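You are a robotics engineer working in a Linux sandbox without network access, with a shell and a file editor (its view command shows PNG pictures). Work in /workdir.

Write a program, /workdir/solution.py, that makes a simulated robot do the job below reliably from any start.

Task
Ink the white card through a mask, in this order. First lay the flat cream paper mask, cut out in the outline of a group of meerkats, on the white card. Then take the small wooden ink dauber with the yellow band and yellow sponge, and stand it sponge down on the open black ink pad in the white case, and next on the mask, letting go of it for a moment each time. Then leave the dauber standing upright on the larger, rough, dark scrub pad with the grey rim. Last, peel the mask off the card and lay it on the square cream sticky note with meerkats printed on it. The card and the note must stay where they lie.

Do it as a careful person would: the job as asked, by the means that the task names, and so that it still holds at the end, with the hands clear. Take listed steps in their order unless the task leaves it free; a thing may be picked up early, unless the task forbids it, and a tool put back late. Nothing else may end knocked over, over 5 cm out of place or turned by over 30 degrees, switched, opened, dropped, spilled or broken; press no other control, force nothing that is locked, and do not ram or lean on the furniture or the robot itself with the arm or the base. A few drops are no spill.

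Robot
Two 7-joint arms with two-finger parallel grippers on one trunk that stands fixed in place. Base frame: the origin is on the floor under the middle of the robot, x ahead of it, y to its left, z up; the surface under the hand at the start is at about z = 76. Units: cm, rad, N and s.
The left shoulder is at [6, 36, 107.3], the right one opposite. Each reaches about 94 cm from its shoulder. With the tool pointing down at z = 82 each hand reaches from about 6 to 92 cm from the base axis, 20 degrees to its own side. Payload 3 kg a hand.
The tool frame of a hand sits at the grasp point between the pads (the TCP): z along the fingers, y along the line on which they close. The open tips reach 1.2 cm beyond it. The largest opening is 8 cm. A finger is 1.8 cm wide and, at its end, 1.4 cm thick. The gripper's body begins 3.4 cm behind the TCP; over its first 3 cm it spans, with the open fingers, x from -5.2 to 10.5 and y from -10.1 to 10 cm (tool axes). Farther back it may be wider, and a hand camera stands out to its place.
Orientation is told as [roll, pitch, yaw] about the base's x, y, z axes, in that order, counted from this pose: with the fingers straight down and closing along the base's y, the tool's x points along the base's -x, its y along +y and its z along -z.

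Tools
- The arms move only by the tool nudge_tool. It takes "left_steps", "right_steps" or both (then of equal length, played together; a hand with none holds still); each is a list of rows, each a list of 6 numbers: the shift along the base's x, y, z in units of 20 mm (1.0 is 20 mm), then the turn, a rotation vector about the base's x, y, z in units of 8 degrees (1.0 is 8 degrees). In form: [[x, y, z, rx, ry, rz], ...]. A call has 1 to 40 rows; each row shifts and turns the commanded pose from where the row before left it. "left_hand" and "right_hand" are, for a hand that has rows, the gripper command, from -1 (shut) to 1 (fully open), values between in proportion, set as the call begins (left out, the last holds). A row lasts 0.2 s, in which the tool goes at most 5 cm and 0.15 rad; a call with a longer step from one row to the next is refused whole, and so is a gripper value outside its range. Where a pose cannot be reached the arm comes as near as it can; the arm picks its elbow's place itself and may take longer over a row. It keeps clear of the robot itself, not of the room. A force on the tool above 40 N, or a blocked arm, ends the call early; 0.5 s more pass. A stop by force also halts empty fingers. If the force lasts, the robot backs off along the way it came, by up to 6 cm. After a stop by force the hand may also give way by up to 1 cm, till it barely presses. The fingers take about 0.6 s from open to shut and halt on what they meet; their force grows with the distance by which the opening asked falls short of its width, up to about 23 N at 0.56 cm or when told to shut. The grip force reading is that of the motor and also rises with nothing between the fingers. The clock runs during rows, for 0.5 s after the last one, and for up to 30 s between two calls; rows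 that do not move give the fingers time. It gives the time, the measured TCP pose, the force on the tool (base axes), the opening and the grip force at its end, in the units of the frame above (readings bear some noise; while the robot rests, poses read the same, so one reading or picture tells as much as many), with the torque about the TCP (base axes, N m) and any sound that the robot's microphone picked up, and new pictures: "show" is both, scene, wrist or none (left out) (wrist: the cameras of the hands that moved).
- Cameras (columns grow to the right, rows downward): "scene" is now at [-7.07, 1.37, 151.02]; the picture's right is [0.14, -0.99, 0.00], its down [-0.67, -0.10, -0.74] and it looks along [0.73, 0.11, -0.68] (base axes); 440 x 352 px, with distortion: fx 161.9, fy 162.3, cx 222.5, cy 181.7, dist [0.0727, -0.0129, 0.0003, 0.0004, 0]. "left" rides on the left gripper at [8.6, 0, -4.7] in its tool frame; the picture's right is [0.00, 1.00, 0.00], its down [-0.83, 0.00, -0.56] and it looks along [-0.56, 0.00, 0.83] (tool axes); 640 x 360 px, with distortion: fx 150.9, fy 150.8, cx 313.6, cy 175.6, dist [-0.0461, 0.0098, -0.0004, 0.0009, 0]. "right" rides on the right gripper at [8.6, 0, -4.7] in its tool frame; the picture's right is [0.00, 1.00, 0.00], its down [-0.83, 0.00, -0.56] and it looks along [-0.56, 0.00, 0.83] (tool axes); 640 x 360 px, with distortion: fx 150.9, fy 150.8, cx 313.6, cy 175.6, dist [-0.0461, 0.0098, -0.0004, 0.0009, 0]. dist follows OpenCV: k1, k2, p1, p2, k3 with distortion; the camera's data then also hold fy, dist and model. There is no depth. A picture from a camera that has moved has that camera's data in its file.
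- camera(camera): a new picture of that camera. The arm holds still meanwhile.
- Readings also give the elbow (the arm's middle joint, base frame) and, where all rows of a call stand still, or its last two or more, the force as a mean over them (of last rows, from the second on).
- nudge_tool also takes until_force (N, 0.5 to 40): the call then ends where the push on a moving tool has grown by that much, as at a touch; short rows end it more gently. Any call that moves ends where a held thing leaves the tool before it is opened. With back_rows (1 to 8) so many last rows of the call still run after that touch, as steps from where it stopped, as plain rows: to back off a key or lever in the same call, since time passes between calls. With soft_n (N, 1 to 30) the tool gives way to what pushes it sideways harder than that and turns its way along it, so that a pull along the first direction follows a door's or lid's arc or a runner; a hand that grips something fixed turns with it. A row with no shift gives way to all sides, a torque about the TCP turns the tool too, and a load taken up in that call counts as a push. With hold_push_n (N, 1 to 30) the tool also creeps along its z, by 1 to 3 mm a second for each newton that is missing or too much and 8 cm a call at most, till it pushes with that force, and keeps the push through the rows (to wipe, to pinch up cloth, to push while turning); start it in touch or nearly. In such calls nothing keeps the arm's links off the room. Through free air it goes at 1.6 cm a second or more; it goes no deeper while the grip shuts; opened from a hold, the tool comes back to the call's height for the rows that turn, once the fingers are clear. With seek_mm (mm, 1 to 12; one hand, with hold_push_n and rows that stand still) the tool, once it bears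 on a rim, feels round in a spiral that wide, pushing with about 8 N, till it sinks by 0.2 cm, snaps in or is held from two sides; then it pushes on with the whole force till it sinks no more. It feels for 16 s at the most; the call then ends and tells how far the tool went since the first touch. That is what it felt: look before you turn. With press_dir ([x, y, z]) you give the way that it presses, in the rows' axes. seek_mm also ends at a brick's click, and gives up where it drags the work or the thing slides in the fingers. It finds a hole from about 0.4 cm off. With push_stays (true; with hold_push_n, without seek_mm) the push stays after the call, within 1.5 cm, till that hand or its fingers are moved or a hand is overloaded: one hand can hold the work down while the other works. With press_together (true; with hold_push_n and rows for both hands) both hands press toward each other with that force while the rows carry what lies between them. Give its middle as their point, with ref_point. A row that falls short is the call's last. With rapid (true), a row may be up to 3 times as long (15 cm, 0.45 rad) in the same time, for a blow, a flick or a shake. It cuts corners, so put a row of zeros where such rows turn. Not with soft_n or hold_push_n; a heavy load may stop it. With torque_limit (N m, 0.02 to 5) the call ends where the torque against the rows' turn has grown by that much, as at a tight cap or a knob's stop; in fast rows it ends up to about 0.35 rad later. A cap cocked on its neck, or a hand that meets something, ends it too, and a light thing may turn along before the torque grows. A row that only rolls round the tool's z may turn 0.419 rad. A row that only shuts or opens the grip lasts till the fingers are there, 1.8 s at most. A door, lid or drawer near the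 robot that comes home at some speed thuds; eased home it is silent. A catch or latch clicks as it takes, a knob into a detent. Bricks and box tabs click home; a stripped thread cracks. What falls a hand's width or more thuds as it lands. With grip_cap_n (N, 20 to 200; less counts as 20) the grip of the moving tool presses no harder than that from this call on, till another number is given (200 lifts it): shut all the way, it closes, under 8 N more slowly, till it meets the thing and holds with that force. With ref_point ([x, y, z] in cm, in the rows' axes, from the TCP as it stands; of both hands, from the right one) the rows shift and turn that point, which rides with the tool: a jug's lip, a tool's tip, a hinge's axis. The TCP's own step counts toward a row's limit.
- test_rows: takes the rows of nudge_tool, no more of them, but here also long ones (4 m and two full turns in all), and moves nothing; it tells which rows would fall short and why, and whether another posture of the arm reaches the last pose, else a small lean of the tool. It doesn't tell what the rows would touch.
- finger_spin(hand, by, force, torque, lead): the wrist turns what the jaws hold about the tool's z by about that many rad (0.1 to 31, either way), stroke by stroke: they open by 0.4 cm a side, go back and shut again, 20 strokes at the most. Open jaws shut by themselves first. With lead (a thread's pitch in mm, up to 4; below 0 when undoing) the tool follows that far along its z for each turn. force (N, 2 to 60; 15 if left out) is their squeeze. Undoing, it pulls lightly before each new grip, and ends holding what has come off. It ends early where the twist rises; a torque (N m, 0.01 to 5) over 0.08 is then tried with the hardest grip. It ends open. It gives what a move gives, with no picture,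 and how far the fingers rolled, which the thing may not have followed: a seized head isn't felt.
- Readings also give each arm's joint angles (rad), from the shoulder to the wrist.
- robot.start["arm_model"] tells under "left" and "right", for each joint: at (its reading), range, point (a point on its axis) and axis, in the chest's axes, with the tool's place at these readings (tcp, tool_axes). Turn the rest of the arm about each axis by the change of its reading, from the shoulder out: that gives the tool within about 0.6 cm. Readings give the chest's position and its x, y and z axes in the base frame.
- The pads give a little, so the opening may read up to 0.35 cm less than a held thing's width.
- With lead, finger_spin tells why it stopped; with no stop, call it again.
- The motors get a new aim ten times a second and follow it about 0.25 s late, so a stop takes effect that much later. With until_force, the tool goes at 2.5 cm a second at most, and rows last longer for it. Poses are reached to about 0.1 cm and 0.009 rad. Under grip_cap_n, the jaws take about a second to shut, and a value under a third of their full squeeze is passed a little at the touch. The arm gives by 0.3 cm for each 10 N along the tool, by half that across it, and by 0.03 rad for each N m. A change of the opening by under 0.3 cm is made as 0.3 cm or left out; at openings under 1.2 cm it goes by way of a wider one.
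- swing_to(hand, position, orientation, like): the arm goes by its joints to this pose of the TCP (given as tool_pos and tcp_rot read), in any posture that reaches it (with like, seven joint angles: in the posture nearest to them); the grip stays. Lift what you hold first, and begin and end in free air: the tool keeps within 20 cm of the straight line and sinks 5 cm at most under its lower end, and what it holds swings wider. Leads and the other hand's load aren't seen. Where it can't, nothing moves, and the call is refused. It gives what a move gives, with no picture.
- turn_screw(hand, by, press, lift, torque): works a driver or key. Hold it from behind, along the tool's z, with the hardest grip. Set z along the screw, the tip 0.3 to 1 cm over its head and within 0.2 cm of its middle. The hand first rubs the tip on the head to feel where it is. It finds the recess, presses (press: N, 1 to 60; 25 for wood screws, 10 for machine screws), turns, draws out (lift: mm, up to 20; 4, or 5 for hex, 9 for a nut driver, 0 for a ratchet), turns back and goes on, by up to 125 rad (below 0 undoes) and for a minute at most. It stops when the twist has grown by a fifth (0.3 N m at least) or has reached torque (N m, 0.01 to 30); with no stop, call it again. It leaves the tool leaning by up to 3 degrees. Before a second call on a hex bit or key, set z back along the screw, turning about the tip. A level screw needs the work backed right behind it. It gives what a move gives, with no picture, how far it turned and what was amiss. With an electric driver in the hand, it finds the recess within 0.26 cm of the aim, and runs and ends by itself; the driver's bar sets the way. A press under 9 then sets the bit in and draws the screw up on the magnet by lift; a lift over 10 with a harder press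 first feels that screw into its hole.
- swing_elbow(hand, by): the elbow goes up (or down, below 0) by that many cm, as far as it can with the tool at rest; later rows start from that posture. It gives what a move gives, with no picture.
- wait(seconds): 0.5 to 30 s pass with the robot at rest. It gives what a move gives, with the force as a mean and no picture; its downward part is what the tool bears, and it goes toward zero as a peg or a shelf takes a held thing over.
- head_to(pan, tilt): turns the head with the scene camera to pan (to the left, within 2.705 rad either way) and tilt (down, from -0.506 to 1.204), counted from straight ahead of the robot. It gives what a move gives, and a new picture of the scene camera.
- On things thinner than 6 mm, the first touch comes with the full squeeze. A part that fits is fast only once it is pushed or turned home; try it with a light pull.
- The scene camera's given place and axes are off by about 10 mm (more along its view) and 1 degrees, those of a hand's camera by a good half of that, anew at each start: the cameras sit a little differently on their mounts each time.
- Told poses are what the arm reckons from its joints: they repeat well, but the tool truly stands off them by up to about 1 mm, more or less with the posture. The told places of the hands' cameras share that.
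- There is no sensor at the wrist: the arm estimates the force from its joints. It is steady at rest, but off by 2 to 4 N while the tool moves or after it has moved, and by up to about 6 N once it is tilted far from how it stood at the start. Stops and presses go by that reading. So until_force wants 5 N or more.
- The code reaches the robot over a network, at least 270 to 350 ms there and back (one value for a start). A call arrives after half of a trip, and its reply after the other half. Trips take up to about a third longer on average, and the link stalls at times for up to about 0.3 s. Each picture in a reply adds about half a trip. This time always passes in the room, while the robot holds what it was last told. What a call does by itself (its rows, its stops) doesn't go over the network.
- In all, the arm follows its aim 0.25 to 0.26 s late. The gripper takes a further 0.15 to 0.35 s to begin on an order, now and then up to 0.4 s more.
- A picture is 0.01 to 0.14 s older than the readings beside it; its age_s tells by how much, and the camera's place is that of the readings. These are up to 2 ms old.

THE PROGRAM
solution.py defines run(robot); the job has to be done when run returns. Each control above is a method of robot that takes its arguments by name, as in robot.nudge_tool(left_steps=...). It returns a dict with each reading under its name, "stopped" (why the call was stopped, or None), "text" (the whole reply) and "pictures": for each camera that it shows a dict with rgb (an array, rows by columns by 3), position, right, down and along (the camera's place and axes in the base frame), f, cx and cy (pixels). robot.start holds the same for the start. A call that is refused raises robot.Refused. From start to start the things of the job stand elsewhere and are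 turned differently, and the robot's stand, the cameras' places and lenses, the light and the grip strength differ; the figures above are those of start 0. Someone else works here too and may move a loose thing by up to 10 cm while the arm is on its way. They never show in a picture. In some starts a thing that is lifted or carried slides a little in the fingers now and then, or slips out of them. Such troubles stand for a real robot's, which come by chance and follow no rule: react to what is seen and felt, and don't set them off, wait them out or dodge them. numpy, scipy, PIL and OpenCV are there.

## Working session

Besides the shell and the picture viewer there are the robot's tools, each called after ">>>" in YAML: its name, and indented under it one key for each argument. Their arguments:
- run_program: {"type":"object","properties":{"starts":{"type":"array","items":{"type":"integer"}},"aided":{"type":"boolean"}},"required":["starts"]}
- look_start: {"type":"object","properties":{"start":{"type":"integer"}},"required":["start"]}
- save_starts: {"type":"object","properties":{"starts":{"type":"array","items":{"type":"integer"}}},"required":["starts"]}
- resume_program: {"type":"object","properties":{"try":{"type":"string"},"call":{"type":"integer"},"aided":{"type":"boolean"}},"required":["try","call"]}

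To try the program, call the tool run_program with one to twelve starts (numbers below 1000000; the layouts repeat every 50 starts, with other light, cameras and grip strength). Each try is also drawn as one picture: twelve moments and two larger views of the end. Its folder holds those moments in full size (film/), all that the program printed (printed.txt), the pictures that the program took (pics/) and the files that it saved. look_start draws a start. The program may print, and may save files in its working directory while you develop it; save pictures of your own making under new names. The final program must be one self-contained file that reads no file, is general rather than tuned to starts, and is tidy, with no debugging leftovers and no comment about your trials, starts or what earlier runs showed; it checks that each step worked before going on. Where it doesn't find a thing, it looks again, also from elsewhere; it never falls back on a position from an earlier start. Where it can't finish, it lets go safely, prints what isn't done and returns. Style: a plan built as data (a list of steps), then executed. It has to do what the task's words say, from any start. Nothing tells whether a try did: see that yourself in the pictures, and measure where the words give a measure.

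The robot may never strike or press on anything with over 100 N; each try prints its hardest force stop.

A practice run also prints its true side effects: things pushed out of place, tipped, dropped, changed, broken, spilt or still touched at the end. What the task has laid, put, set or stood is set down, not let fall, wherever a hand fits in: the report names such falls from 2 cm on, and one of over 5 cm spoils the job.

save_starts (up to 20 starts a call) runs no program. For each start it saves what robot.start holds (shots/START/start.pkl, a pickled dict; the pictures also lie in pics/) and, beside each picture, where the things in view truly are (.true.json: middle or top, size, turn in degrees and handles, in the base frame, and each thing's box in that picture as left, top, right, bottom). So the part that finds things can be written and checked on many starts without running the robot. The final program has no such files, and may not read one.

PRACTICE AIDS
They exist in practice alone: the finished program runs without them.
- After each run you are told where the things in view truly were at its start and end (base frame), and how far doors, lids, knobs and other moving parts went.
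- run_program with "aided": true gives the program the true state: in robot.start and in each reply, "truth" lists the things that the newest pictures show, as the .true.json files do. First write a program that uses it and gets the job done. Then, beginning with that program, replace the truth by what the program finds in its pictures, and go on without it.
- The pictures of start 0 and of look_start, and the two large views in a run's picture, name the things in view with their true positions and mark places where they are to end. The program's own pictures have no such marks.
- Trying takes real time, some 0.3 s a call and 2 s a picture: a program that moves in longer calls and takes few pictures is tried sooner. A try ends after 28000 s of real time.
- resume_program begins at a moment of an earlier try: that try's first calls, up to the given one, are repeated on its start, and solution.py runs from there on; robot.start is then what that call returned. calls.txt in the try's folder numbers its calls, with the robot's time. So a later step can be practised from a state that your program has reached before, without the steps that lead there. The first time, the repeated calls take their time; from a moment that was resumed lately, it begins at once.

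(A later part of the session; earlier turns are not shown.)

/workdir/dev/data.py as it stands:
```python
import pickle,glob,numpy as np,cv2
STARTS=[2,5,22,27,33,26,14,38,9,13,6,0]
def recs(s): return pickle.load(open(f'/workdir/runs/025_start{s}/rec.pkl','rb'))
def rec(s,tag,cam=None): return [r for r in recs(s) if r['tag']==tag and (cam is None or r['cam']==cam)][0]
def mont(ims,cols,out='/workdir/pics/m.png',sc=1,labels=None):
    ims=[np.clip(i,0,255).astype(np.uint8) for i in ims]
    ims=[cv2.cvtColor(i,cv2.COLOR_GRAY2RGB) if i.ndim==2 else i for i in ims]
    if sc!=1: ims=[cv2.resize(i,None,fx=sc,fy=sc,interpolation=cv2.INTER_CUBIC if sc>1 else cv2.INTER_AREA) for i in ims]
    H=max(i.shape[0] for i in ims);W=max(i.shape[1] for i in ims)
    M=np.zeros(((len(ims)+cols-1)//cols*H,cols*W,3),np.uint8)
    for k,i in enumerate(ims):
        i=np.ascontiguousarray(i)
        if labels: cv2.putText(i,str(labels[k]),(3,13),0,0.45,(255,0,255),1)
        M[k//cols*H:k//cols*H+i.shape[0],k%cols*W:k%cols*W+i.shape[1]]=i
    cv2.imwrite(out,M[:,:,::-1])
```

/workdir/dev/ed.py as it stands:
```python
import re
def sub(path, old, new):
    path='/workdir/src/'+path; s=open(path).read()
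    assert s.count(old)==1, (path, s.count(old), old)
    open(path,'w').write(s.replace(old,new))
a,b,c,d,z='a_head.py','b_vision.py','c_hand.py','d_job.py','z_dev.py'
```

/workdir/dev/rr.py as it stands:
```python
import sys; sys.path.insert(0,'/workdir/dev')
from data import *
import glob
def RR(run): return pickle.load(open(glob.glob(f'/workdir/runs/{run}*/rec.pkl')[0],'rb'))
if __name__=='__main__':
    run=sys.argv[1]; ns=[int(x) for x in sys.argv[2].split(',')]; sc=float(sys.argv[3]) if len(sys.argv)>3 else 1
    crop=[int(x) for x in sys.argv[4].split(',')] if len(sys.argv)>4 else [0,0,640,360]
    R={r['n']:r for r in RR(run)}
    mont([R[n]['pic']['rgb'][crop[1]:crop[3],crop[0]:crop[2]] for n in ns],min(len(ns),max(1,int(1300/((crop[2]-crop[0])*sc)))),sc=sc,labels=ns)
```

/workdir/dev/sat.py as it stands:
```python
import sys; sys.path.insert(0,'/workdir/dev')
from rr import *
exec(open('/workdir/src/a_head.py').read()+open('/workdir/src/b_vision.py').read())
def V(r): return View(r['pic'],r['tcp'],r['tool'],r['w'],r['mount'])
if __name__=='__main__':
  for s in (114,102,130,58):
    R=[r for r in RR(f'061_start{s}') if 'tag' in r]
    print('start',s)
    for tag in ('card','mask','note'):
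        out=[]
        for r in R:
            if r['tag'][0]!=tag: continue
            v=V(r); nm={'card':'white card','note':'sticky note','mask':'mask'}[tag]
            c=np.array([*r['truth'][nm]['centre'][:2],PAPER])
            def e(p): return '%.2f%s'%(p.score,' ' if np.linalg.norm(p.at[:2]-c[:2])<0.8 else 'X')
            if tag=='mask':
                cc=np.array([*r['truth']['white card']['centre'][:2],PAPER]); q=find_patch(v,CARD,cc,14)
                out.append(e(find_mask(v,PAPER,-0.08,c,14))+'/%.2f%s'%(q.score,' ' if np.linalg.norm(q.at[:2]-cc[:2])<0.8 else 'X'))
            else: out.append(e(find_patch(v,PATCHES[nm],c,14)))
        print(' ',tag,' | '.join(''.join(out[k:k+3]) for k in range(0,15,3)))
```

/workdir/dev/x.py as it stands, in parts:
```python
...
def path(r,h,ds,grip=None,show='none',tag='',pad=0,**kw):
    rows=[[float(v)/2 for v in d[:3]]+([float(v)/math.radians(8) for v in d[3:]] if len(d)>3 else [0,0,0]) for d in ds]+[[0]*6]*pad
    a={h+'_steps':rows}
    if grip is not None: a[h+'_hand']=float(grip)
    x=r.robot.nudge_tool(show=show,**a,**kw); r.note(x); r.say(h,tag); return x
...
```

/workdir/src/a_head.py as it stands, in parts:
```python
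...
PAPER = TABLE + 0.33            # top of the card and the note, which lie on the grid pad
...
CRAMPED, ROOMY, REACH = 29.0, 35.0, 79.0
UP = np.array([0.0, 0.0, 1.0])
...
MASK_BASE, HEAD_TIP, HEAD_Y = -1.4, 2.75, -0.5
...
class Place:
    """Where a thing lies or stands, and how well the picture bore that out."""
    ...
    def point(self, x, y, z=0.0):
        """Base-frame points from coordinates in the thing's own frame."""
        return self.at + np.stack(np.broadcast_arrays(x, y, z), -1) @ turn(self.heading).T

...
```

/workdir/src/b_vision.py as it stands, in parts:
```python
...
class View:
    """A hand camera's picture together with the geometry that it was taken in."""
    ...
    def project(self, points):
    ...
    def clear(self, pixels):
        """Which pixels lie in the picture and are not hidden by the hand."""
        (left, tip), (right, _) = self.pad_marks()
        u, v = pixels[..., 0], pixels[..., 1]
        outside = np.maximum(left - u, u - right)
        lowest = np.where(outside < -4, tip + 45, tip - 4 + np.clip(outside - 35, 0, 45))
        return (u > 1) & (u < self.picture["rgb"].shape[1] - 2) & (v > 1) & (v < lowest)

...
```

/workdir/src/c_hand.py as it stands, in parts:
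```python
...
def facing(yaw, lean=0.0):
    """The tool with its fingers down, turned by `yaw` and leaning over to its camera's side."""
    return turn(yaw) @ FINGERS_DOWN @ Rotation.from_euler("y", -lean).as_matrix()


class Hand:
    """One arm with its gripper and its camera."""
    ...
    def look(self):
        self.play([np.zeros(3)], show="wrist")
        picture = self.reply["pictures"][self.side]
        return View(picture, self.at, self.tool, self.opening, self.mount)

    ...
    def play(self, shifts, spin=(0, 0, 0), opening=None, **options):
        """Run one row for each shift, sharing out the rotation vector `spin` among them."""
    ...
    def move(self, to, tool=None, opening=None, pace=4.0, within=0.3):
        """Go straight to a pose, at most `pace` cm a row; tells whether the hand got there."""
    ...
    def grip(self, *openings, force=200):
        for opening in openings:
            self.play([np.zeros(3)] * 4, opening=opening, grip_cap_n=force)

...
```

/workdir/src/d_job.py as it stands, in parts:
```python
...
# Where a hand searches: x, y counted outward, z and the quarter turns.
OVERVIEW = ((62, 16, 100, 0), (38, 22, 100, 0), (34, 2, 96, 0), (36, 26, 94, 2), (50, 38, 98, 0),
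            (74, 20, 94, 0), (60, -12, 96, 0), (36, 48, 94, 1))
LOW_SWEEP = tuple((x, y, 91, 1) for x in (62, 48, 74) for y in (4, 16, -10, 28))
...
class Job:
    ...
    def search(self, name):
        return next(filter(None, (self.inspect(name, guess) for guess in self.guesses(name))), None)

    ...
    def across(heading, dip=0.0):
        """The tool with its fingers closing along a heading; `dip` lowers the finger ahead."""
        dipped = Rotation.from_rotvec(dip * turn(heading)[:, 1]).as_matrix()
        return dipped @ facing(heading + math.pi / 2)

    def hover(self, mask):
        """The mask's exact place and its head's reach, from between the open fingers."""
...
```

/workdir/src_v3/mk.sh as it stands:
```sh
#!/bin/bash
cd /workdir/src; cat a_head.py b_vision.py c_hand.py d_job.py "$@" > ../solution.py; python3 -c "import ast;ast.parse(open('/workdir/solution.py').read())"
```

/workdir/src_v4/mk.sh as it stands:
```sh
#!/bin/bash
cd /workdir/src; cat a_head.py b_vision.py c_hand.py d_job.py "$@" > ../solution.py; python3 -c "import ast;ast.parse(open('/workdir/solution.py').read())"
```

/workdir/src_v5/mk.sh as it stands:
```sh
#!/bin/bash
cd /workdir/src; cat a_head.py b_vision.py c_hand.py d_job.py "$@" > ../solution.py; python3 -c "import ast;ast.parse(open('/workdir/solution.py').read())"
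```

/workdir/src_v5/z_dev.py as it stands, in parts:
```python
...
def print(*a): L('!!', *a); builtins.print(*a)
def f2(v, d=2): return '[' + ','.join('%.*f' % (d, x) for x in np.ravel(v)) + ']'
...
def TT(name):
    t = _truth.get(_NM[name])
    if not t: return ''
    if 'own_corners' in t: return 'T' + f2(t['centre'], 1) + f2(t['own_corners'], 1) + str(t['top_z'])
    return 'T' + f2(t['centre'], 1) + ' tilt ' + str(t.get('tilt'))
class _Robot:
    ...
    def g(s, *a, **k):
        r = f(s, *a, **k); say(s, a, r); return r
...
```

>>> resume_program:
  try: "076_start84"
  call: 176
  aided: true

```text
start 84: the program ran to its end; ended at 424 s after 33 calls; force stops 0; side effects: none; picture: runs/077_start84/film.png
truly, at the start (base frame, cm): flat meerkat mask middle [41.4, 0.0, 76.0], its own corners [[40.0, 3.4, 76.0], [40.0, -3.4, 76.0], [43.9, -1.2, 76.0], [44.1, -0.1, 76.0]], 100% lying open; white stamped card middle [55.9, 5.6, 76.3], its own corners [[50.8, 11.9, 76.3], [50.8, -0.8, 76.3], [61.0, -0.8, 76.3], [61.0, 11.9, 76.3]], 100% lying open; yellow ink dauber middle [32.4, -6.6, 78.5], turned -81.0 degrees; black ink pad middle [69.3, -16.2, 77.7], turned -84.0 degrees; stamp scrub pad middle [24.5, 10.4, 76.6], turned -177.0 degrees; stamped sticky note middle [53.8, -9.3, 76.5], its own corners [[50.0, -5.5, 76.3], [50.0, -13.1, 76.3], [57.6, -13.0, 76.8], [57.5, -5.4, 76.8]], 100% lying open; meerkat stamp middle [69.1, 9.4, 78.3], turned -87.0 degrees; large acrylic block middle [69.8, 8.9, 77.1], turned -86.0 degrees; ink pad lid middle [69.3, -16.2, 76.7], turned -84.0 degrees; grid paper pad middle [61.7, -2.1, 76.1], turned -90.0 degrees; cream card middle [51.5, -46.0, 76.0], its own corners [[47.5, -41.0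, 76.0], [48.1, -51.4, 76.0], [55.5, -51.0, 76.0], [54.9, -40.6, 76.0]], 100% lying open; lid of the red ink pad middle [64.7, -45.0, 77.7], turned to -0.0 degrees (shut 0.0, open 170.0); small acrylic block middle [87.0, 20.0, 76.8], turned -95.0 degrees; red ink pad middle [65.0, -45.0, 76.7], turned -90.0 degrees; long acrylic block middle [88.0, 6.0, 76.8], turned -87.0 degrees; blue cap middle [71.0, 43.0, 77.6], turned -90.0 degrees
truly, at the end (base frame, cm): flat meerkat mask middle [55.4, 4.4, 76.4], its own corners [[54.0, 7.8, 76.4], [54.0, 1.0, 76.4], [57.2, 3.2, 77.0], [57.2, 4.3, 77.0]], 100% lying open; white stamped card middle [56.1, 5.6, 76.3], its own corners [[51.0, 11.9, 76.3], [51.0, -0.8, 76.3], [61.2, -0.8, 76.3], [61.1, 11.9, 76.3]], 100% lying open; yellow ink dauber middle [55.3, 4.1, 78.9], turned -80.0 degrees; black ink pad middle [69.3, -16.1, 77.7], turned -84.0 degrees; stamp scrub pad middle [24.5, 10.4, 76.6], turned -177.0 degrees; stamped sticky note middle [53.8, -9.3, 76.5], its own corners [[50.0, -5.5, 76.3], [50.1, -13.1, 76.3], [57.6, -13.1, 76.8], [57.5, -5.5, 76.8]], 100% lying open; cream card middle [51.5, -46.0, 76.0], its own corners [[47.5, -41.0, 76.0], [48.1, -51.4, 76.0], [55.5, -51.0, 76.0], [54.9, -40.6, 76.0]], 100% lying open; lid of the red ink pad middle [64.7, -45.0, 77.7], turned to -0.0 degrees (shut 0.0, open 170.0); red ink pad middle [65.0, -45.0, 76.7], turned -90.0 degrees; blue card middle [51.0, -60.0, 76.0], its own corners [[47.7, -54.5, 76.0], [46.9, -65.0, 76.0], [54.3, -65.5, 76.0], [55.1, -55.0, 76.0]], 100% lying open; lid of the blue ink pad middle [64.7, -60.0, 77.7], turned to -0.0 degrees (shut 0.0, open 170.0); grid paper pad middle [61.7, -2.1, 76.1], turned -90.0 degrees; blue ink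 pad middle [65.0, -60.0, 76.7], turned -90.0 degrees; meerkat stamp middle [69.2, 9.4, 78.3], turned -87.0 degrees; large acrylic block middle [69.9, 8.9, 77.1], turned -86.0 degrees; ink pad lid middle [69.3, -16.2, 76.7], turned -84.0 degrees
truly, parts that move: lid of the red ink pad turns from 0 (shut) to 170 (open) degrees: -0 at the start, -0 to -0 on the way, -0 at the end; lid of the blue ink pad turns from 0 (shut) to 170 (open) degrees: -0 at the start, -0 to -0 on the way, -0 at the end
```

```bash
cd /workdir; grep -E '^[PO] ' runs/077_start84/log.txt; python3 dev/rr.py 077_start84 $(grep -E '^[PO] ' runs/077_start84/log.txt | awk '{print $2}' | sed -n '1p;2p;5p;6p;7p;10p' | paste -sd,)
```

```text
P 10 (3, 0, 7.5) [24.67,10.81,77.40] 4.0 s0.66
P 12 (3, 0, 11.5) [24.47,10.80,77.40] 4.0 s0.67
P 14 (3, 3, 9) [24.67,10.81,77.40] 4.0 s0.69
P 17 (2, -3, 10) [24.48,10.80,77.40] 3.0 s0.70
O 20 (30, 10, 96, 1) [29.98,10.00,95.96] [24.52,10.92,77.40] 3.0 s0.64
O 22 (30, 10, 102, 1) [30.03,10.02,102.08] [24.57,10.94,77.40] 3.0 s0.67
O 24 (28, 6, 100, 0) [27.89,5.94,99.94] [24.05,10.35,77.40] 3.0 s0.73
O 28 (36, 26, 94, 2) [36.02,26.03,94.07] [25.41,10.65,77.40] 3.0 s0.36
O 31 (32, 0, 94, 2) [31.97,-0.11,93.99] [25.19,10.37,77.40] 1.0 s0.36
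O 33 (34, 14, 98, 1) [34.07,14.03,97.98] [24.62,10.93,77.40] 3.0 s0.68
```

View /workdir/pics/m.png

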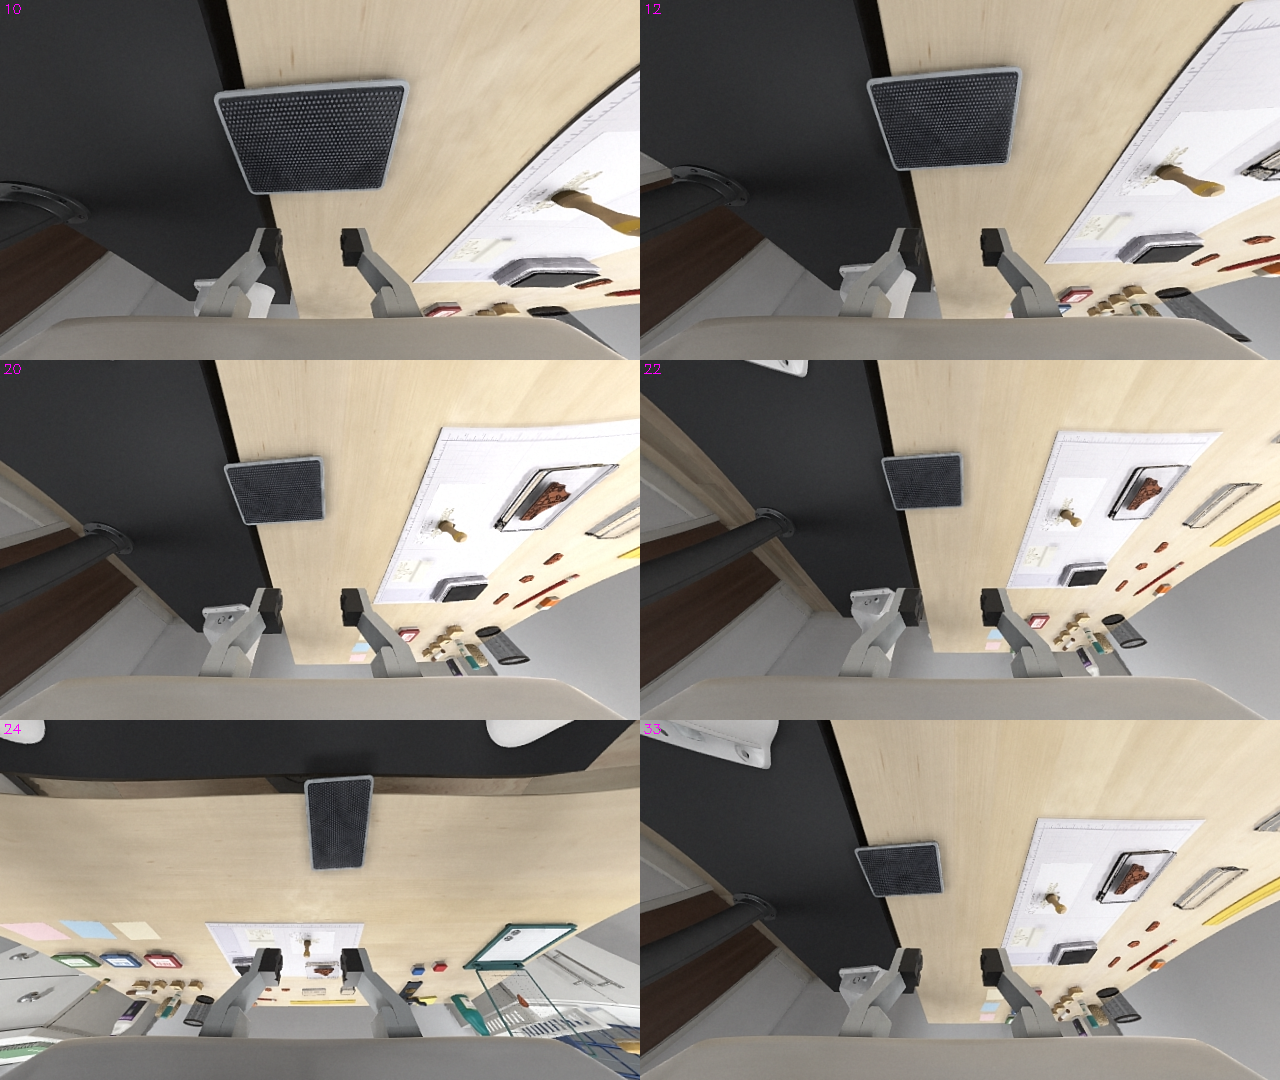

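```bash
cd /workdir; cat > dev/cov.py <<'E'
import sys; sys.path.insert(0,'/workdir/dev')
from sat import *
exec(open('/workdir/src/c_hand.py').read())
r0=RR('077_start84')[0]
def mk(x,y,z,q,out=1,w=5.0):
    tool=facing(q*-out*math.pi/2); p=np.array([x,y*out,z],float)
    d=math.hypot(x-6,y-36)
    if d<CRAMPED: p[:2]=np.array([6,36*out])+(p[:2]-[6,36*out])*CRAMPED/d
    pic=dict(r0['pic']); pic['position']=p+tool@[8.6,0,-4.7]
    pic['right']=tool@[0,1,0]; pic['down']=tool@[-0.83,0,-0.56]; pic['along']=tool@[-0.56,0,0.83]
    return View(pic,p,tool,w,None)
def cover(poses,half=(8,5.7),z=77.4,minres=2.0):
    vs=[(mk(*p),p) for p in poses]
    xs=np.arange(20,84,3.); ys=np.arange(60,-22,-3.)
    print('     '+''.join('%3d'%y for y in ys))
    t=np.linspace(-1,1,7); ring=np.array([(a*half[0],b*half[1]) for a in t for b in t if abs(a)==1 or abs(b)==1])
    for x in xs[::-1]:
        row=''
        for y in ys:
            worst=9
            for h in np.radians([0,45,90,135]):
                P=Place(np.array([x,y,z]),h).point(ring[:,0],ring[:,1]); n=0
                for v,p in vs:
                    px=v.project(P)
                    J=(v.project(np.array([[x+1,y,z],[x,y+1,z]]))-v.project(np.array([x,y,z])))
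                    ok=v.clear(px).all() and np.linalg.svd(J)[1][-1]>minres and math.hypot(x-v.tcp[0],y-v.tcp[1])<1.2*(p[2]-76)+5 and ((P-v.eye)@v.axes[2]>2).all()
                    n+=ok
                worst=min(worst,n)
            row+='%3s'%(worst or '.')
        print('%4d '%x+row)
if __name__=='__main__':
    cover(((62, 16, 100, 0), (38, 22, 100, 0), (34, 2, 96, 0), (36, 26, 94, 2), (50, 38, 98, 0),(74, 20, 94, 0), (60, -12, 96, 0), (36, 48, 94, 1)))
    print()
    cover(((62, 16, 100, 0), (38, 22, 100, 0), (31, 12, 102, 1), (34, -2, 98, 0), (50, 38, 100, 0),(74, 20, 96, 0), (60, -12, 98, 0), (36, 44, 100, 1),(35,28,102,1)))
E
python3 dev/cov.py
```

```text
      60 57 54 51 48 45 42 39 36 33 30 27 24 21 18 15 12  9  6  3  0 -3 -6 -9-12-15-18-21
  83   .  .  .  .  .  1  1  1  1  1  1  1  1  1  2  2  2  1  1  1  1  1  .  .  .  .  .  .
  80   .  .  .  .  .  1  2  1  1  1  1  1  2  2  2  2  2  2  1  1  1  1  .  1  2  .  .  .
  77   .  .  .  .  .  2  2  2  2  2  2  2  2  2  2  2  2  2  2  2  2  2  2  1  2  .  .  .
  74   .  .  .  .  .  2  2  2  2  2  2  2  2  2  2  2  3  2  2  2  2  2  2  1  2  1  .  .
  71   .  .  .  .  1  2  2  3  2  2  2  2  2  2  2  2  3  3  3  3  3  3  3  2  2  2  1  1
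  68   .  .  .  .  1  1  2  2  2  1  1  1  1  1  1  2  2  2  2  2  2  2  2  2  2  2  1  1
  65   1  .  .  .  1  2  2  2  2  2  1  1  1  1  1  3  3  2  2  2  2  2  2  2  2  2  1  1
  62   1  1  1  2  3  3  2  2  2  2  2  2  2  3  2  3  3  3  2  2  2  2  2  2  2  2  1  1
  59   1  1  1  2  3  3  3  3  3  2  2  2  3  3  3  3  3  3  2  2  2  2  2  2  2  2  1  1
  56   1  1  1  2  4  3  3  3  2  2  3  3  3  3  3  4  3  3  2  2  2  3  3  2  2  2  1  1
  53   1  1  1  3  3  3  3  3  2  2  2  2  2  2  2  2  2  2  1  1  1  1  1  .  .  .  .  .
  50   1  1  1  3  3  3  3  3  2  2  2  2  2  2  2  2  2  2  1  1  2  1  1  1  .  .  .  .
  47   1  1  2  3  3  3  3  3  2  2  2  3  3  2  2  2  2  2  2  2  2  2  1  1  .  .  .  1
  44   1  1  2  3  3  3  3  3  2  2  2  3  3  3  3  3  3  2  2  2  2  2  2  2  1  1  1  1
  41   .  .  1  2  2  3  3  3  2  2  3  3  3  3  3  3  3  3  3  2  2  2  2  2  1  1  1  1
  38   .  .  1  3  3  3  3  3  3  2  3  3  3  3  3  3  3  3  3  3  3  2  2  2  1  1  1  1
  35   .  .  1  3  3  3  3  3  3  2  3  3  3  3  3  3  3  3  3  3  3  2  2  2  1  1  1  1
  32   .  .  1  3  3  3  3  3  2  2  3  3  3  3  3  3  3  3  3  3  3  2  2  2  1  1  1  1
  29   .  .  .  2  2  2  2  2  1  1  2  2  2  2  2  2  2  2  2  2  1  1  1  1  1  1  1  1
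  26   .  .  .  1  2  2  1  1  .  .  1  1  1  1  .  .  .  .  1  1  .  .  .  .  .  .  .  .
  23   .  .  .  1  1  1  1  1  .  .  .  1  1  .  .  .  .  .  .  .  .  .  .  .  .  .  .  .
  20   .  .  .  1  1  1  1  1  .  .  .  .  .  .  .  .  .  .  .  .  .  .  .  .  .  .  .  .

      60 57 54 51 48 45 42 39 36 33 30 27 24 21 18 15 12  9  6  3  0 -3 -6 -9-12-15-18-21
  83   .  .  .  .  .  1  1  1  1  1  1  1  1  1  2  2  2  1  1  1  1  1  1  .  .  .  .  .
  80   .  .  .  .  1  1  2  1  1  1  1  1  2  2  2  2  2  2  1  1  1  1  1  1  2  .  .  .
  77   .  .  .  .  1  2  2  2  2  2  2  2  2  2  2  2  2  2  2  2  2  2  2  2  2  1  .  .
  74   .  .  .  .  1  2  2  3  2  2  2  2  2  2  2  3  3  3  3  3  3  3  3  2  2  2  1  1
  71   .  .  .  .  2  2  3  3  3  2  3  3  2  2  2  3  3  3  3  3  3  3  3  2  2  2  1  1
  68   .  .  .  .  2  3  3  3  3  3  3  2  2  2  3  3  3  2  2  2  2  2  2  2  2  2  1  1
  65   1  1  1  1  3  3  3  3  3  4  4  4  3  3  5  5  5  5  3  3  3  2  2  2  2  2  1  1
  62   1  1  1  1  3  3  3  3  3  4  4  4  3  4  5  5  5  5  3  3  3  3  3  2  2  2  1  1
  59   1  1  1  1  3  3  3  3  3  4  4  4  4  4  6  5  5  5  4  3  3  4  3  3  2  2  1  1
  56   1  1  1  2  4  3  3  3  3  4  5  5  4  4  6  6  5  5  4  3  3  4  4  2  2  2  1  1
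  53   1  1  1  3  3  3  3  3  3  4  4  4  3  3  4  4  4  4  3  2  3  3  2  .  .  .  .  .
  50   1  1  1  3  3  3  3  3  3  4  4  4  4  4  4  4  4  4  3  3  3  3  3  1  .  .  .  .
  47   1  1  2  3  3  3  3  3  3  4  4  4  4  4  5  5  5  5  4  3  3  3  3  2  1  1  1  1
  44   1  1  2  3  3  3  3  3  3  4  4  5  4  4  5  5  5  5  4  3  3  3  3  2  1  1  1  1
  41   .  .  1  1  2  2  2  2  2  3  3  4  4  3  4  4  4  4  3  3  3  3  3  2  1  1  1  1
  38   .  .  1  1  2  2  2  2  2  3  3  4  4  4  4  4  4  4  4  3  3  3  3  3  1  1  1  1
  35   .  .  1  1  2  2  2  2  2  3  3  4  4  4  4  4  4  4  4  4  4  4  3  3  1  1  1  1
  32   .  .  1  1  2  2  2  2  2  3  3  4  4  3  4  4  4  4  4  3  3  3  3  3  2  2  2  1
  29   .  .  .  1  1  1  1  1  1  2  2  3  2  2  3  3  3  3  3  2  2  2  2  2  2  2  1  1
  26   .  .  .  1  1  1  1  1  1  2  2  2  1  1  2  2  2  2  1  1  1  1  1  1  .  .  .  .
  23   .  .  .  1  1  1  1  1  1  2  2  2  1  1  2  2  2  2  1  1  1  1  1  1  .  .  .  .
  20   .  .  .  1  1  1  1  1  1  2  2  2  1  1  2  2  2  2  1  1  1  1  1  .  .  .  .  .
```

```bash
cd /workdir; python3 - <<'E'
exec(open('/workdir/dev/ed.py').read())
sub(d,'''OVERVIEW = ((62, 16, 100, 0), (38, 22, 100, 0), (34, 2, 96, 0), (36, 26, 94, 2), (50, 38, 98, 0),
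            (74, 20, 94, 0), (60, -12, 96, 0), (36, 48, 94, 1))''','''OVERVIEW = ((62, 16, 100, 0), (38, 22, 100, 0), (34, -2, 98, 0), (31, 12, 102, 1), (35, 28, 102, 1),
            (36, 44, 100, 1), (50, 38, 100, 0), (74, 20, 96, 0), (60, -12, 98, 0))''')
E
awk '/^  \.(4[0-9]|5[0-9]|6[0-9]|7[0-9]|8[0-4]) /||/^#(4|5|6|7|8)[0-9] /' runs/076_start88/log.txt | cut -c1-175 | sed 's/q\[.*e\[[^]]*\]//' | head -70
```

```text
  .40 t75 r3 [42.05,-5.48,77.68] [0.014,0.002,1.581] F[2,0,-0] w4.79 g0   
  .41 t78 r14 [42.08,-5.50,77.27] [0.014,0.002,1.581] F[2,0,0] w4.79 g0  STOP stopped in row 7 (right hand): the force on the too
  .42 t80 r10 [41.15,-5.48,77.61] [0.014,0.002,1.581] F[1,0,-0] w4.79 g0   
  .43 t82 r4 [41.38,-5.50,78.59] [0.014,0.002,1.581] F[2,0,-1] w4.79 g0   
#43 tab 0.12 77.27
  .44 t83 r2 [42.12,-5.48,79.99] [0.000,0.005,1.571] F[1,1,-0] w4.79 g0   
  .45 t84 r1 [42.10,-5.49,80.01] [0.000,0.005,1.571] F[1,1,-0] w4.79 g0   
#45 hover [41.31,-5.00,76.00] 0.1 s0.96 reach 2.22 T[41.4,-5.0,76.0][40.0,-1.6,76.0,40.0,-8.4,76.0,43.6,-6.2,76.2,43.5,-5.1,76.2]76.2
  .46 t86 r3 [43.47,-5.46,78.48] [-0.002,-0.004,1.573] F[1,1,1] w1.39 g0   
  .47 t87 r4 [43.46,-5.47,78.49] [-0.002,-0.004,1.573] F[1,1,1] w1.39 g0   
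  .48 t89 r4 [43.39,-5.56,77.44] [-0.002,-0.004,1.573] F[1,0,0] w1.39 g0   
  .49 t91 r4 [43.38,-5.54,77.45] [0.000,0.005,1.573] F[1,1,0] w0.79 g0   
  .50 t93 r4 [43.38,-5.54,77.45] [0.000,0.005,1.573] F[1,1,0] w0.40 g0   
  .51 t95 r4 [43.38,-5.55,77.46] [0.000,0.005,1.573] F[1,1,0] w0.00 g15   
  .52 t96 r4 [43.38,-5.54,77.46] [0.000,0.005,1.573] F[1,1,0] w0.00 g15   
  .53 t98 r4 [43.38,-5.54,77.45] [0.000,0.005,1.573] F[1,1,0] w0.40 g0   
  .54 t100 r4 [43.38,-5.55,77.46] [0.000,0.005,1.573] F[1,1,0] w0.00 g15   
  .55 t102 r4 [43.38,-5.55,77.46] [0.000,0.005,1.573] F[1,1,0] w0.00 g15   
  .56 t103 r4 [43.37,-5.55,77.45] [-0.002,0.000,1.573] F[1,1,0] w0.40 g0   
  .57 t105 r4 [43.37,-5.55,77.46] [-0.002,0.000,1.573] F[1,1,1] w0.00 g15   
  .58 t107 r4 [43.37,-5.55,77.45] [-0.002,0.000,1.573] F[1,1,1] w0.00 g15   
  .59 t113 r26 [39.75,-5.52,83.71] [-0.002,0.000,1.573] F[2,1,-0] w0.00 g16   
  .60 t114 r1 [39.76,-5.53,83.69] [-0.002,0.000,1.573] F[2,0,-1] w0.00 g15   
#60 took [39.76,-5.53,83.69] w0.00 T[39.2,-4.7,80.5][38.4,-1.1,80.0,38.1,-7.8,79.2,39.8,-6.2,82.2,39.7,-5.1,82.5]82.5
  .61 t115 r2 [39.73,-5.53,84.17] [-0.002,0.000,1.574] F[2,1,-1] w0.00 g15   
  .62 t118 r8 [55.86,3.49,84.12] [0.002,0.002,1.574] F[1,-0,-1] w0.00 g15   
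  .63 t119 r2 [55.82,3.50,83.87] [-0.002,0.000,1.573] F[1,-0,-0] w0.00 g14   
  .64 t120 r1 [55.83,3.50,83.90] [-0.002,0.000,1.573] F[1,-0,-0] w0.00 g15   
#64 spot white card [55.79,0.48,76.33] -0.0 s0.50 T[55.9,0.5,76.3][5
  .65 t122 r5 [52.71,-8.57,84.88] [-0.002,-0.002,1.574] F[2,0,-0] w0.00 g15   
  .66 t126 l14 [60.75,6.40,84.27] [-0.052,0.831,1.531] F[0,0,-0] w1.16 g0   
  .67 t128 l4 [60.84,6.31,78.81] [-0.056,0.831,1.527] F[1,-2,-0] w1.16 g0   
  .68 t132 l33 [60.84,6.32,77.94] [-0.054,0.831,1.527] F[0,-4,2] w1.16 g0  STOP stopped in row 19 (left hand): the force on the tool
  .69 t134 l6 [60.85,6.32,77.92] [-0.054,0.832,1.529] F[-0,-3,6] w1.16 g0   
  .70 t136 r4 [55.68,-1.18,84.14] [0.002,0.005,1.573] F[-0,-1,-0] w0.00 g15   
  .71 t137 r2 [55.67,-1.18,81.67] [0.000,0.002,1.573] F[1,0,-0] w0.00 g15   
  .72 t139 r4 [55.66,-1.22,80.18] [0.000,0.002,1.573] F[0,0,-0] w0.00 g15   
  .73 t142 r12 [57.14,-1.24,77.97] [0.000,0.002,1.573] F[1,1,1] w0.00 g15   
  .74 t144 r4 [57.11,-1.23,77.97] [0.000,-0.003,1.565] F[1,0,0] w0.40 g0   
  .75 t146 r4 [57.10,-1.23,77.98] [-0.002,-0.003,1.565] F[1,0,0] w0.99 g0   
  .76 t148 r4 [57.09,-1.22,77.99] [-0.002,-0.003,1.565] F[1,0,0] w3.00 g0   
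  .77 t149 r4 [57.11,-1.29,83.08] [-0.002,-0.003,1.565] F[1,0,-1] w3.00 g0   
  .78 t151 r5 [52.77,-8.48,84.90] [-0.002,-0.005,1.567] F[1,1,-0] w3.00 g0   
  .79 t153 l5 [60.76,6.29,83.97] [-0.056,0.831,1.527] F[0,0,-1] w1.16 g0   
  .80 t157 l14 [42.03,38.07,99.96] [-0.004,-0.002,-0.002] F[0,-0,0] w1.16 g0   
  .81 t158 r3 [55.11,2.35,84.19] [0.003,0.002,1.573] F[1,1,-0] w3.00 g0   
  .82 t159 r2 [55.10,2.18,83.84] [0.003,0.000,1.573] F[0,1,1] w3.00 g0   
  .83 t160 r1 [55.11,2.19,83.86] [0.003,0.000,1.573] F[0,1,1] w3.00 g0   
#83 spot mask none T[58.5,2.8,82.3][5
  .84 t162 r2 [55.12,2.20,84.11] [0.003,0.000,1.573] F[-0,1,0] w3.00 g0   
#86 spot mask none T[58.5,2.8,86.3][5
#88 spot mask none T[61.5,2.8,83.8][6
```

```bash
cd /workdir; python3 dev/rr.py 076_start88 45,60,64,83,86,88 2 200,120,420,330
```

```text
(no output)
```

View /workdir/pics/m.png

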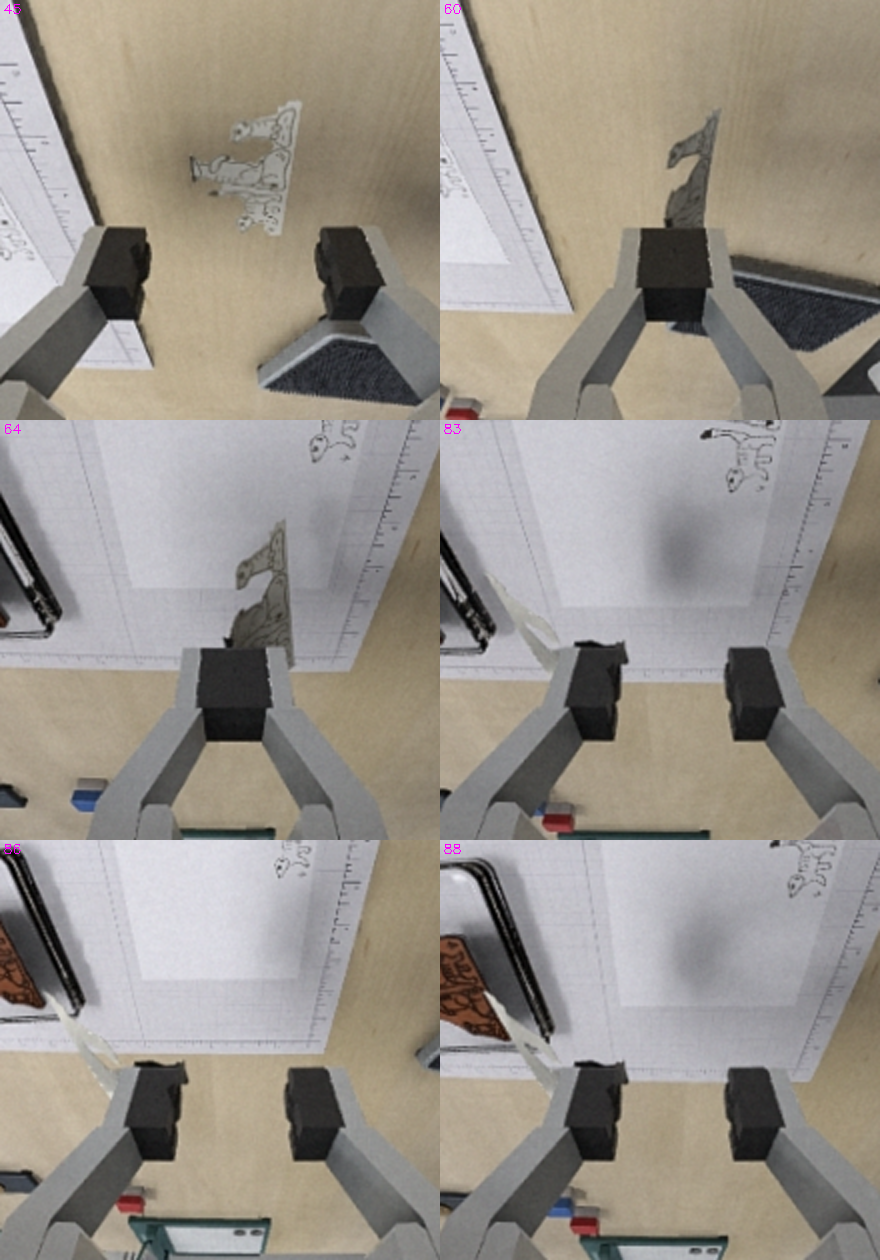

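```bash
cd /workdir; grep -E '^#(83|86) spot' runs/076_start88/log.txt; python3 - <<'E'
import sys; sys.path.insert(0,'dev')
from rr import *
for r in RR('076_start88'):
    if r['n'] in (45,60,64,83,86): print(r['n'],np.round(r['tcp'],2),r['w'],r['truth']['mask'])
import re,glob
rows=[]
for f in sorted(glob.glob('runs/0[67]*/log.txt')):
    L=open(f).read().split('\n')
    for i,l in enumerate(L):
        if ' took ' in l:
            j=i
            while ' hover ' not in L[j]: j-=1
            reach=re.search(r'reach ([\d.]+)',L[j]).group(1); top=L[j].split(']')[-1]
            ws=[re.search(r'w([\d.]+) g(\d+)',x).groups() for x in L[j+1:i] if x.startswith('  .')]
            ws=[w+'/'+g for w,g in ws if float(w)<0.3]
            rows.append((float(ws[-1].split('/')[0]) if ws else 9,f.split('/')[1],l.split()[0],reach,top,' '.join(ws)))
rows.sort()
for r in rows[:22]: print(*r)
import collections
print(len(rows),sorted(collections.Counter(r[0] for r in rows).items()))
E
```

```text
#83 spot mask none T[58.5,2.8,82.3][5
#86 spot mask none T[58.5,2.8,86.3][5
45 [42.1  -5.49 80.01] 4.79 {'name': 'flat meerkat mask', 'centre': [41.4, -5.0, 76.0], 'corners': [[43.6, -6.2, 76.2], [41.8, -1.8, 76.0], [40.0, -1.6, 76.0], [40.0, -8.4, 76.0]], 'top_z': 76.2, 'own_corners': [[40.0, -1.6, 76.0], [40.0, -8.4, 76.0], [43.6, -6.2, 76.2], [43.5, -5.1, 76.2]], 'lies_open': 1.0}
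60 [39.76 -5.53 83.69] 0.0 {'name': 'flat meerkat mask', 'centre': [39.2, -4.7, 80.5], 'corners': [[39.6, -1.5, 81.2], [38.4, -1.1, 80.0], [38.1, -7.8, 79.2], [39.8, -7.3, 80.5]], 'top_z': 82.5, 'own_corners': [[38.4, -1.1, 80.0], [38.1, -7.8, 79.2], [39.8, -6.2, 82.2], [39.7, -5.1, 82.5]], 'lies_open': 0.82}
64 [55.83  3.5  83.9 ] 0.0 {'name': 'flat meerkat mask', 'centre': [54.8, 4.1, 80.9], 'corners': [[55.7, 1.6, 80.9], [54.6, 7.3, 81.5], [53.2, 7.4, 80.5], [54.2, 0.7, 79.6]], 'top_z': 82.7, 'own_corners': [[53.2, 7.4, 80.5], [54.2, 0.7, 79.6], [56.0, 2.8, 82.4], [55.8, 3.9, 82.7]], 'lies_open': 0.93}
83 [55.11  2.19 83.86] 3.0 {'name': 'flat meerkat mask', 'centre': [58.5, 2.8, 82.3], 'corners': [[59.9, -0.6, 82.0], [59.6, 6.2, 81.4], [58.0, 6.0, 82.2], [56.5, 1.6, 82.4]], 'top_z': 83.0, 'own_corners': [[59.6, 6.2, 81.4], [59.9, -0.6, 82.0], [56.5, 1.6, 82.4], [56.4, 2.6, 82.6]], 'lies_open': 1.0}
86 [55.11  2.28 87.88] 3.0 {'name': 'flat meerkat mask', 'centre': [58.5, 2.8, 86.3], 'corners': [[59.9, -0.5, 86.1], [59.6, 6.2, 85.5], [58.1, 6.0, 86.3], [56.5, 1.6, 86.5]], 'top_z': 87.1, 'own_corners': [[59.6, 6.2, 85.5], [59.9, -0.5, 86.1], [56.5, 1.6, 86.5], [56.4, 2.7, 86.6]], 'lies_open': 1.0}
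0.0 069_start70 #75 2.30 76.3 0.00/36 0.00/36 0.00/30 0.00/26 0.00/29 0.00/28 0.00/28 0.00/30
0.0 076_start88 #60 2.22 76.2 0.00/15 0.00/15 0.00/15 0.00/15 0.00/15 0.00/15 0.00/16 0.00/15
0.03 069_start69 #84 2.26 76.4 0.00/38 0.00/38 0.03/32 0.03/32 0.03/32 0.03/32
0.04 076_start104 #52 2.22 76.3 0.04/26 0.04/25 0.04/26 0.04/25
0.05 076_start100 #49 2.22 76.2 0.05/29 0.05/28 0.05/29 0.05/30
0.06 063_start52 #66 2.06 76.3 0.07/30 0.07/31 0.06/31 0.06/30
0.06 069_start64 #57 2.32 76.4 0.06/33 0.06/33 0.06/33 0.06/33
0.06 073_start70 #70 2.12 76.4 0.06/37 0.06/38 0.06/38 0.06/38
0.06 073_start77 #56 2.24 76.4 0.06/21 0.06/21 0.06/21 0.06/21
0.06 073_start79 #58 2.20 76.4 0.06/24 0.06/25 0.06/25 0.06/24
0.07 061_start102 #92 2.08 76.3 0.07/29 0.07/29 0.07/29 0.07/29
0.07 065_start52 #68 2.06 76.3 0.07/30 0.07/30 0.07/29 0.07/30
0.07 069_start71 #74 2.12 76.4 0.07/27 0.07/27 0.07/27 0.07/27
0.07 076_start84 #76 2.18 76.4 0.07/23 0.07/23 0.07/22 0.07/22
0.08 063_start58 #355 1.78 76.9 0.08/39 0.08/39 0.08/39 0.08/40 0.08/39
0.08 065_start62 #50 2.24 76.3 0.08/22 0.08/22 0.08/23 0.08/22
0.08 067_start62 #51 2.02 77.0 0.08/15 0.08/15 0.08/15 0.08/14 0.08/15
0.08 068_start62 #51 1.98 77.0 0.08/25 0.08/26 0.08/25 0.08/25 0.08/25
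0.08 069_start68 #52 2.22 76.3 0.08/28 0.08/27 0.08/27 0.08/27
0.08 073_start81 #76 2.20 76.4 0.08/19 0.08/18 0.08/18 0.08/19
0.08 076_start103 #54 2.12 76.4 0.08/28 0.08/28 0.08/28 0.08/27
0.08 076_start83 #70 2.20 76.4 0.08/22 0.08/22 0.08/22 0.08/22
73 [(0.0, 2), (0.03, 1), (0.04, 1), (0.05, 1), (0.06, 5), (0.07, 4), (0.08, 10), (0.09, 5), (0.1, 15), (0.11, 21), (0.12, 4), (0.13, 4)]
```

```bash
cd /workdir; cat > src/y_probe.py <<'E'

def _run(robot):
    h = Hand(robot, 'right')
    for o in (0.5, 0.25, 0.5, 0.2, 0.5, 0.17, 0.5, 0.14, 0.5, 0.11, 0.5, 0.08, 0.5, 0.05, 0.5, 0.02):
        h.grip(o, force=20)
        if o < 0.4: h.play([np.zeros(3)] * 3); h.look(); L('G', o, h.opening, h.reply['right_gripper_force'], TT('mask'))
E
cd src; ./mk.sh z_dev.py y_probe.py
```

```text
(no output)
```

>>> resume_program:
  try: "076_start88"
  call: 49
  aided: true

```text
start 88: the program ran to its end; ended at 143 s after 32 calls; force stops 0; side effects: mask is still touched; picture: runs/078_start88/film.png
truly, at the start (base frame, cm): flat meerkat mask middle [41.4, -5.0, 76.0], its own corners [[40.0, -1.6, 76.0], [40.0, -8.4, 76.0], [43.9, -6.2, 76.0], [44.1, -5.1, 76.0]], 100% lying open; white stamped card middle [55.9, 0.5, 76.3], its own corners [[50.8, 6.9, 76.3], [50.8, -5.8, 76.3], [61.0, -5.8, 76.3], [61.0, 6.9, 76.3]], 100% lying open; yellow ink dauber middle [38.1, -44.3, 78.5], turned 93.0 degrees; black ink pad middle [69.3, -21.2, 77.7], turned -84.0 degrees; stamp scrub pad middle [31.5, 13.2, 76.7], turned -21.0 degrees; stamped sticky note middle [53.8, -14.3, 76.5], its own corners [[50.0, -10.5, 76.3], [50.0, -18.1, 76.3], [57.6, -18.1, 76.8], [57.5, -10.5, 76.8]], 100% lying open; grid paper pad middle [61.7, -7.1, 76.1],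 turned -90.0 degrees; meerkat stamp middle [69.1, 4.4, 78.3], turned -87.0 degrees; large acrylic block middle [69.8, 3.9, 77.1], turned -86.0 degrees; cream card middle [51.5, -51.0, 76.0], its own corners [[47.5, -46.0, 76.0], [48.1, -56.4, 76.0], [55.5, -56.1, 76.0], [54.9, -45.6, 76.0]], 100% lying open; ink pad lid middle [69.3, -21.2, 76.7], turned -84.0 degrees; lid of the red ink pad middle [64.7, -50.0, 77.7], turned to -0.0 degrees (shut 0.0, open 170.0); red ink pad middle [65.0, -50.0, 76.7], turned -90.0 degrees; blue card middle [51.0, -65.0, 76.0], its own corners [[47.7, -59.5, 76.0], [46.9, -70.0, 76.0], [54.3, -70.5, 76.0], [55.0, -60.0, 76.0]], 100% lying open
truly, at the end (base frame, cm): flat meerkat mask middle [41.4, -5.0, 76.0], its own corners [[40.0, -1.6, 76.0], [40.0, -8.4, 76.0], [43.4, -6.2, 76.2], [43.5, -5.1, 76.3]], 100% lying open; white stamped card middle [55.9, 0.5, 76.3], its own corners [[50.8, 6.9, 76.3], [50.8, -5.8, 76.3], [61.0, -5.8, 76.3], [61.0, 6.9, 76.3]], 100% lying open; yellow ink dauber middle [38.1, -44.3, 78.5], turned 93.0 degrees; black ink pad middle [69.3, -21.2, 77.7], turned -84.0 degrees; stamp scrub pad middle [31.5, 13.2, 76.7], turned -21.0 degrees; stamped sticky note middle [53.8, -14.3, 76.5], its own corners [[50.0, -10.5, 76.3], [50.0, -18.1, 76.3], [57.6, -18.1, 76.8], [57.5, -10.5, 76.8]], 100% lying open; grid paper pad middle [61.7, -7.1, 76.1], turned -90.0 degrees; meerkat stamp middle [69.1, 4.4, 78.3], turned -87.0 degrees; large acrylic block middle [69.8, 3.9, 77.1], turned -86.0 degrees; ink pad lid middle [69.3, -21.2, 76.7], turned -84.0 degrees; disc magnet middle [51.3, 58.6, 77.4], turned -90.0 degrees; disc magnet middle [54.0, 58.6, 77.4], turned -90.0 degrees; red cap middle [69.0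, 45.0, 77.6], turned -90.0 degrees; red ink cube middle [69.0, 45.0, 76.8], turned -90.0 degrees; blue cap middle [71.0, 38.0, 77.6], turned -90.0 degrees; blue ink cube middle [71.0, 38.0, 76.8], turned -90.0 degrees
truly, parts that move: lid of the red ink pad turns from 0 (shut) to 170 (open) degrees: -0 at the start, -0 to -0 on the way, -0 at the end; lid of the blue ink pad turns from 0 (shut) to 170 (open) degrees: -0 at the start, -0 to -0 on the way, -0 at the end
```

```bash
cd /workdir; grep -E '^G' runs/078_start88/log.txt
```

```text
G 0.25 0.4 0.0 T[41.4,-5.0,76.0][40.0,-1.6,76.0,40.0,-8.4,76.0,43.5,-6.2,76.2,43.5,-5.1,76.3]76.3
G 0.2 0.17 1.2 T[41.4,-5.0,76.0][40.0,-1.6,76.0,40.0,-8.4,76.0,43.4,-6.2,76.2,43.4,-5.1,76.3]76.3
G 0.17 0.17 1.6 T[41.4,-5.0,76.0][40.0,-1.6,76.0,40.0,-8.4,76.0,43.4,-6.2,76.2,43.4,-5.1,76.3]76.3
G 0.14 0.0 13.0 T[41.4,-5.0,76.0][40.0,-1.6,76.0,40.0,-8.4,76.0,43.4,-6.2,76.2,43.4,-5.1,76.3]76.3
G 0.11 0.0 15.4 T[41.4,-5.0,76.0][40.0,-1.6,76.0,40.0,-8.4,76.0,43.4,-6.2,76.2,43.3,-5.1,76.3]76.3
G 0.08 0.0 15.2 T[41.4,-5.0,76.0][40.0,-1.6,76.0,40.0,-8.4,76.0,43.4,-6.2,76.2,43.4,-5.1,76.3]76.3
G 0.05 0.0 14.8 T[41.4,-5.0,76.0][40.0,-1.6,76.0,40.0,-8.4,76.0,43.4,-6.2,76.2,43.5,-5.1,76.3]76.3
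G 0.02 0.0 14.8 T[41.4,-5.0,76.0][40.0,-1.6,76.0,40.0,-8.4,76.0,43.4,-6.2,76.2,43.5,-5.1,76.3]76.3
```

```bash
cd /workdir; cat > src/y_probe.py <<'E'

def _run(robot):
    job = Job(robot); h = job.hand
    h.mount = np.array(MOUNT)
    h.look(); t = _truth['flat meerkat mask']['own_corners']
    mask = Place(np.array([(t[0][0] + t[1][0]) / 2 + 1.4, (t[0][1] + t[1][1]) / 2, 76.0 if t[0][2] < 76.2 else PAPER]))
    for off in OFFS:
        mask, reach = job.hover(mask)
        tool, tab, height = job.across(mask.heading), mask.point(reach + off, HEAD_Y), FLOOR + 0.17
        h.move(np.append(tab[:2], height + 1.0), tool, opening=1.4, pace=1.0)
        h.grip(1.4)
        h.move(np.append(tab[:2], height), tool, pace=0.3, within=0.09)
        h.grip(0.9); h.grip(0.5, 0.0, 0.0, force=20); h.look()
        L('G', off, 'reach %.2f' % reach, f2(h.at), h.opening, TT('mask'))
        h.grip(0.4, 1.4); h.move(h.at + UP)
    job.hover(mask)
E
grep calib runs/076_start88/log.txt | head -1
cat > /tmp/c.py <<'E'
MOUNT, FLOOR, OFFS = None, 77.27, (0.25, 0.1, -0.1, 0.25, 0.4)
E
M=$(grep calib runs/076_start88/log.txt | head -1 | grep -o '\[.*\]'); sed -i "s/= None/= $M/" /tmp/c.py; cat /tmp/c.py; cd src; ./mk.sh z_dev.py y_probe.py /tmp/c.py
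```

```text
#8 calib [7.88,-0.12,-3.90,-0.00] wood 0.13
MOUNT, FLOOR, OFFS = [7.88,-0.12,-3.90,-0.00], 77.27, (0.25, 0.1, -0.1, 0.25, 0.4)
```

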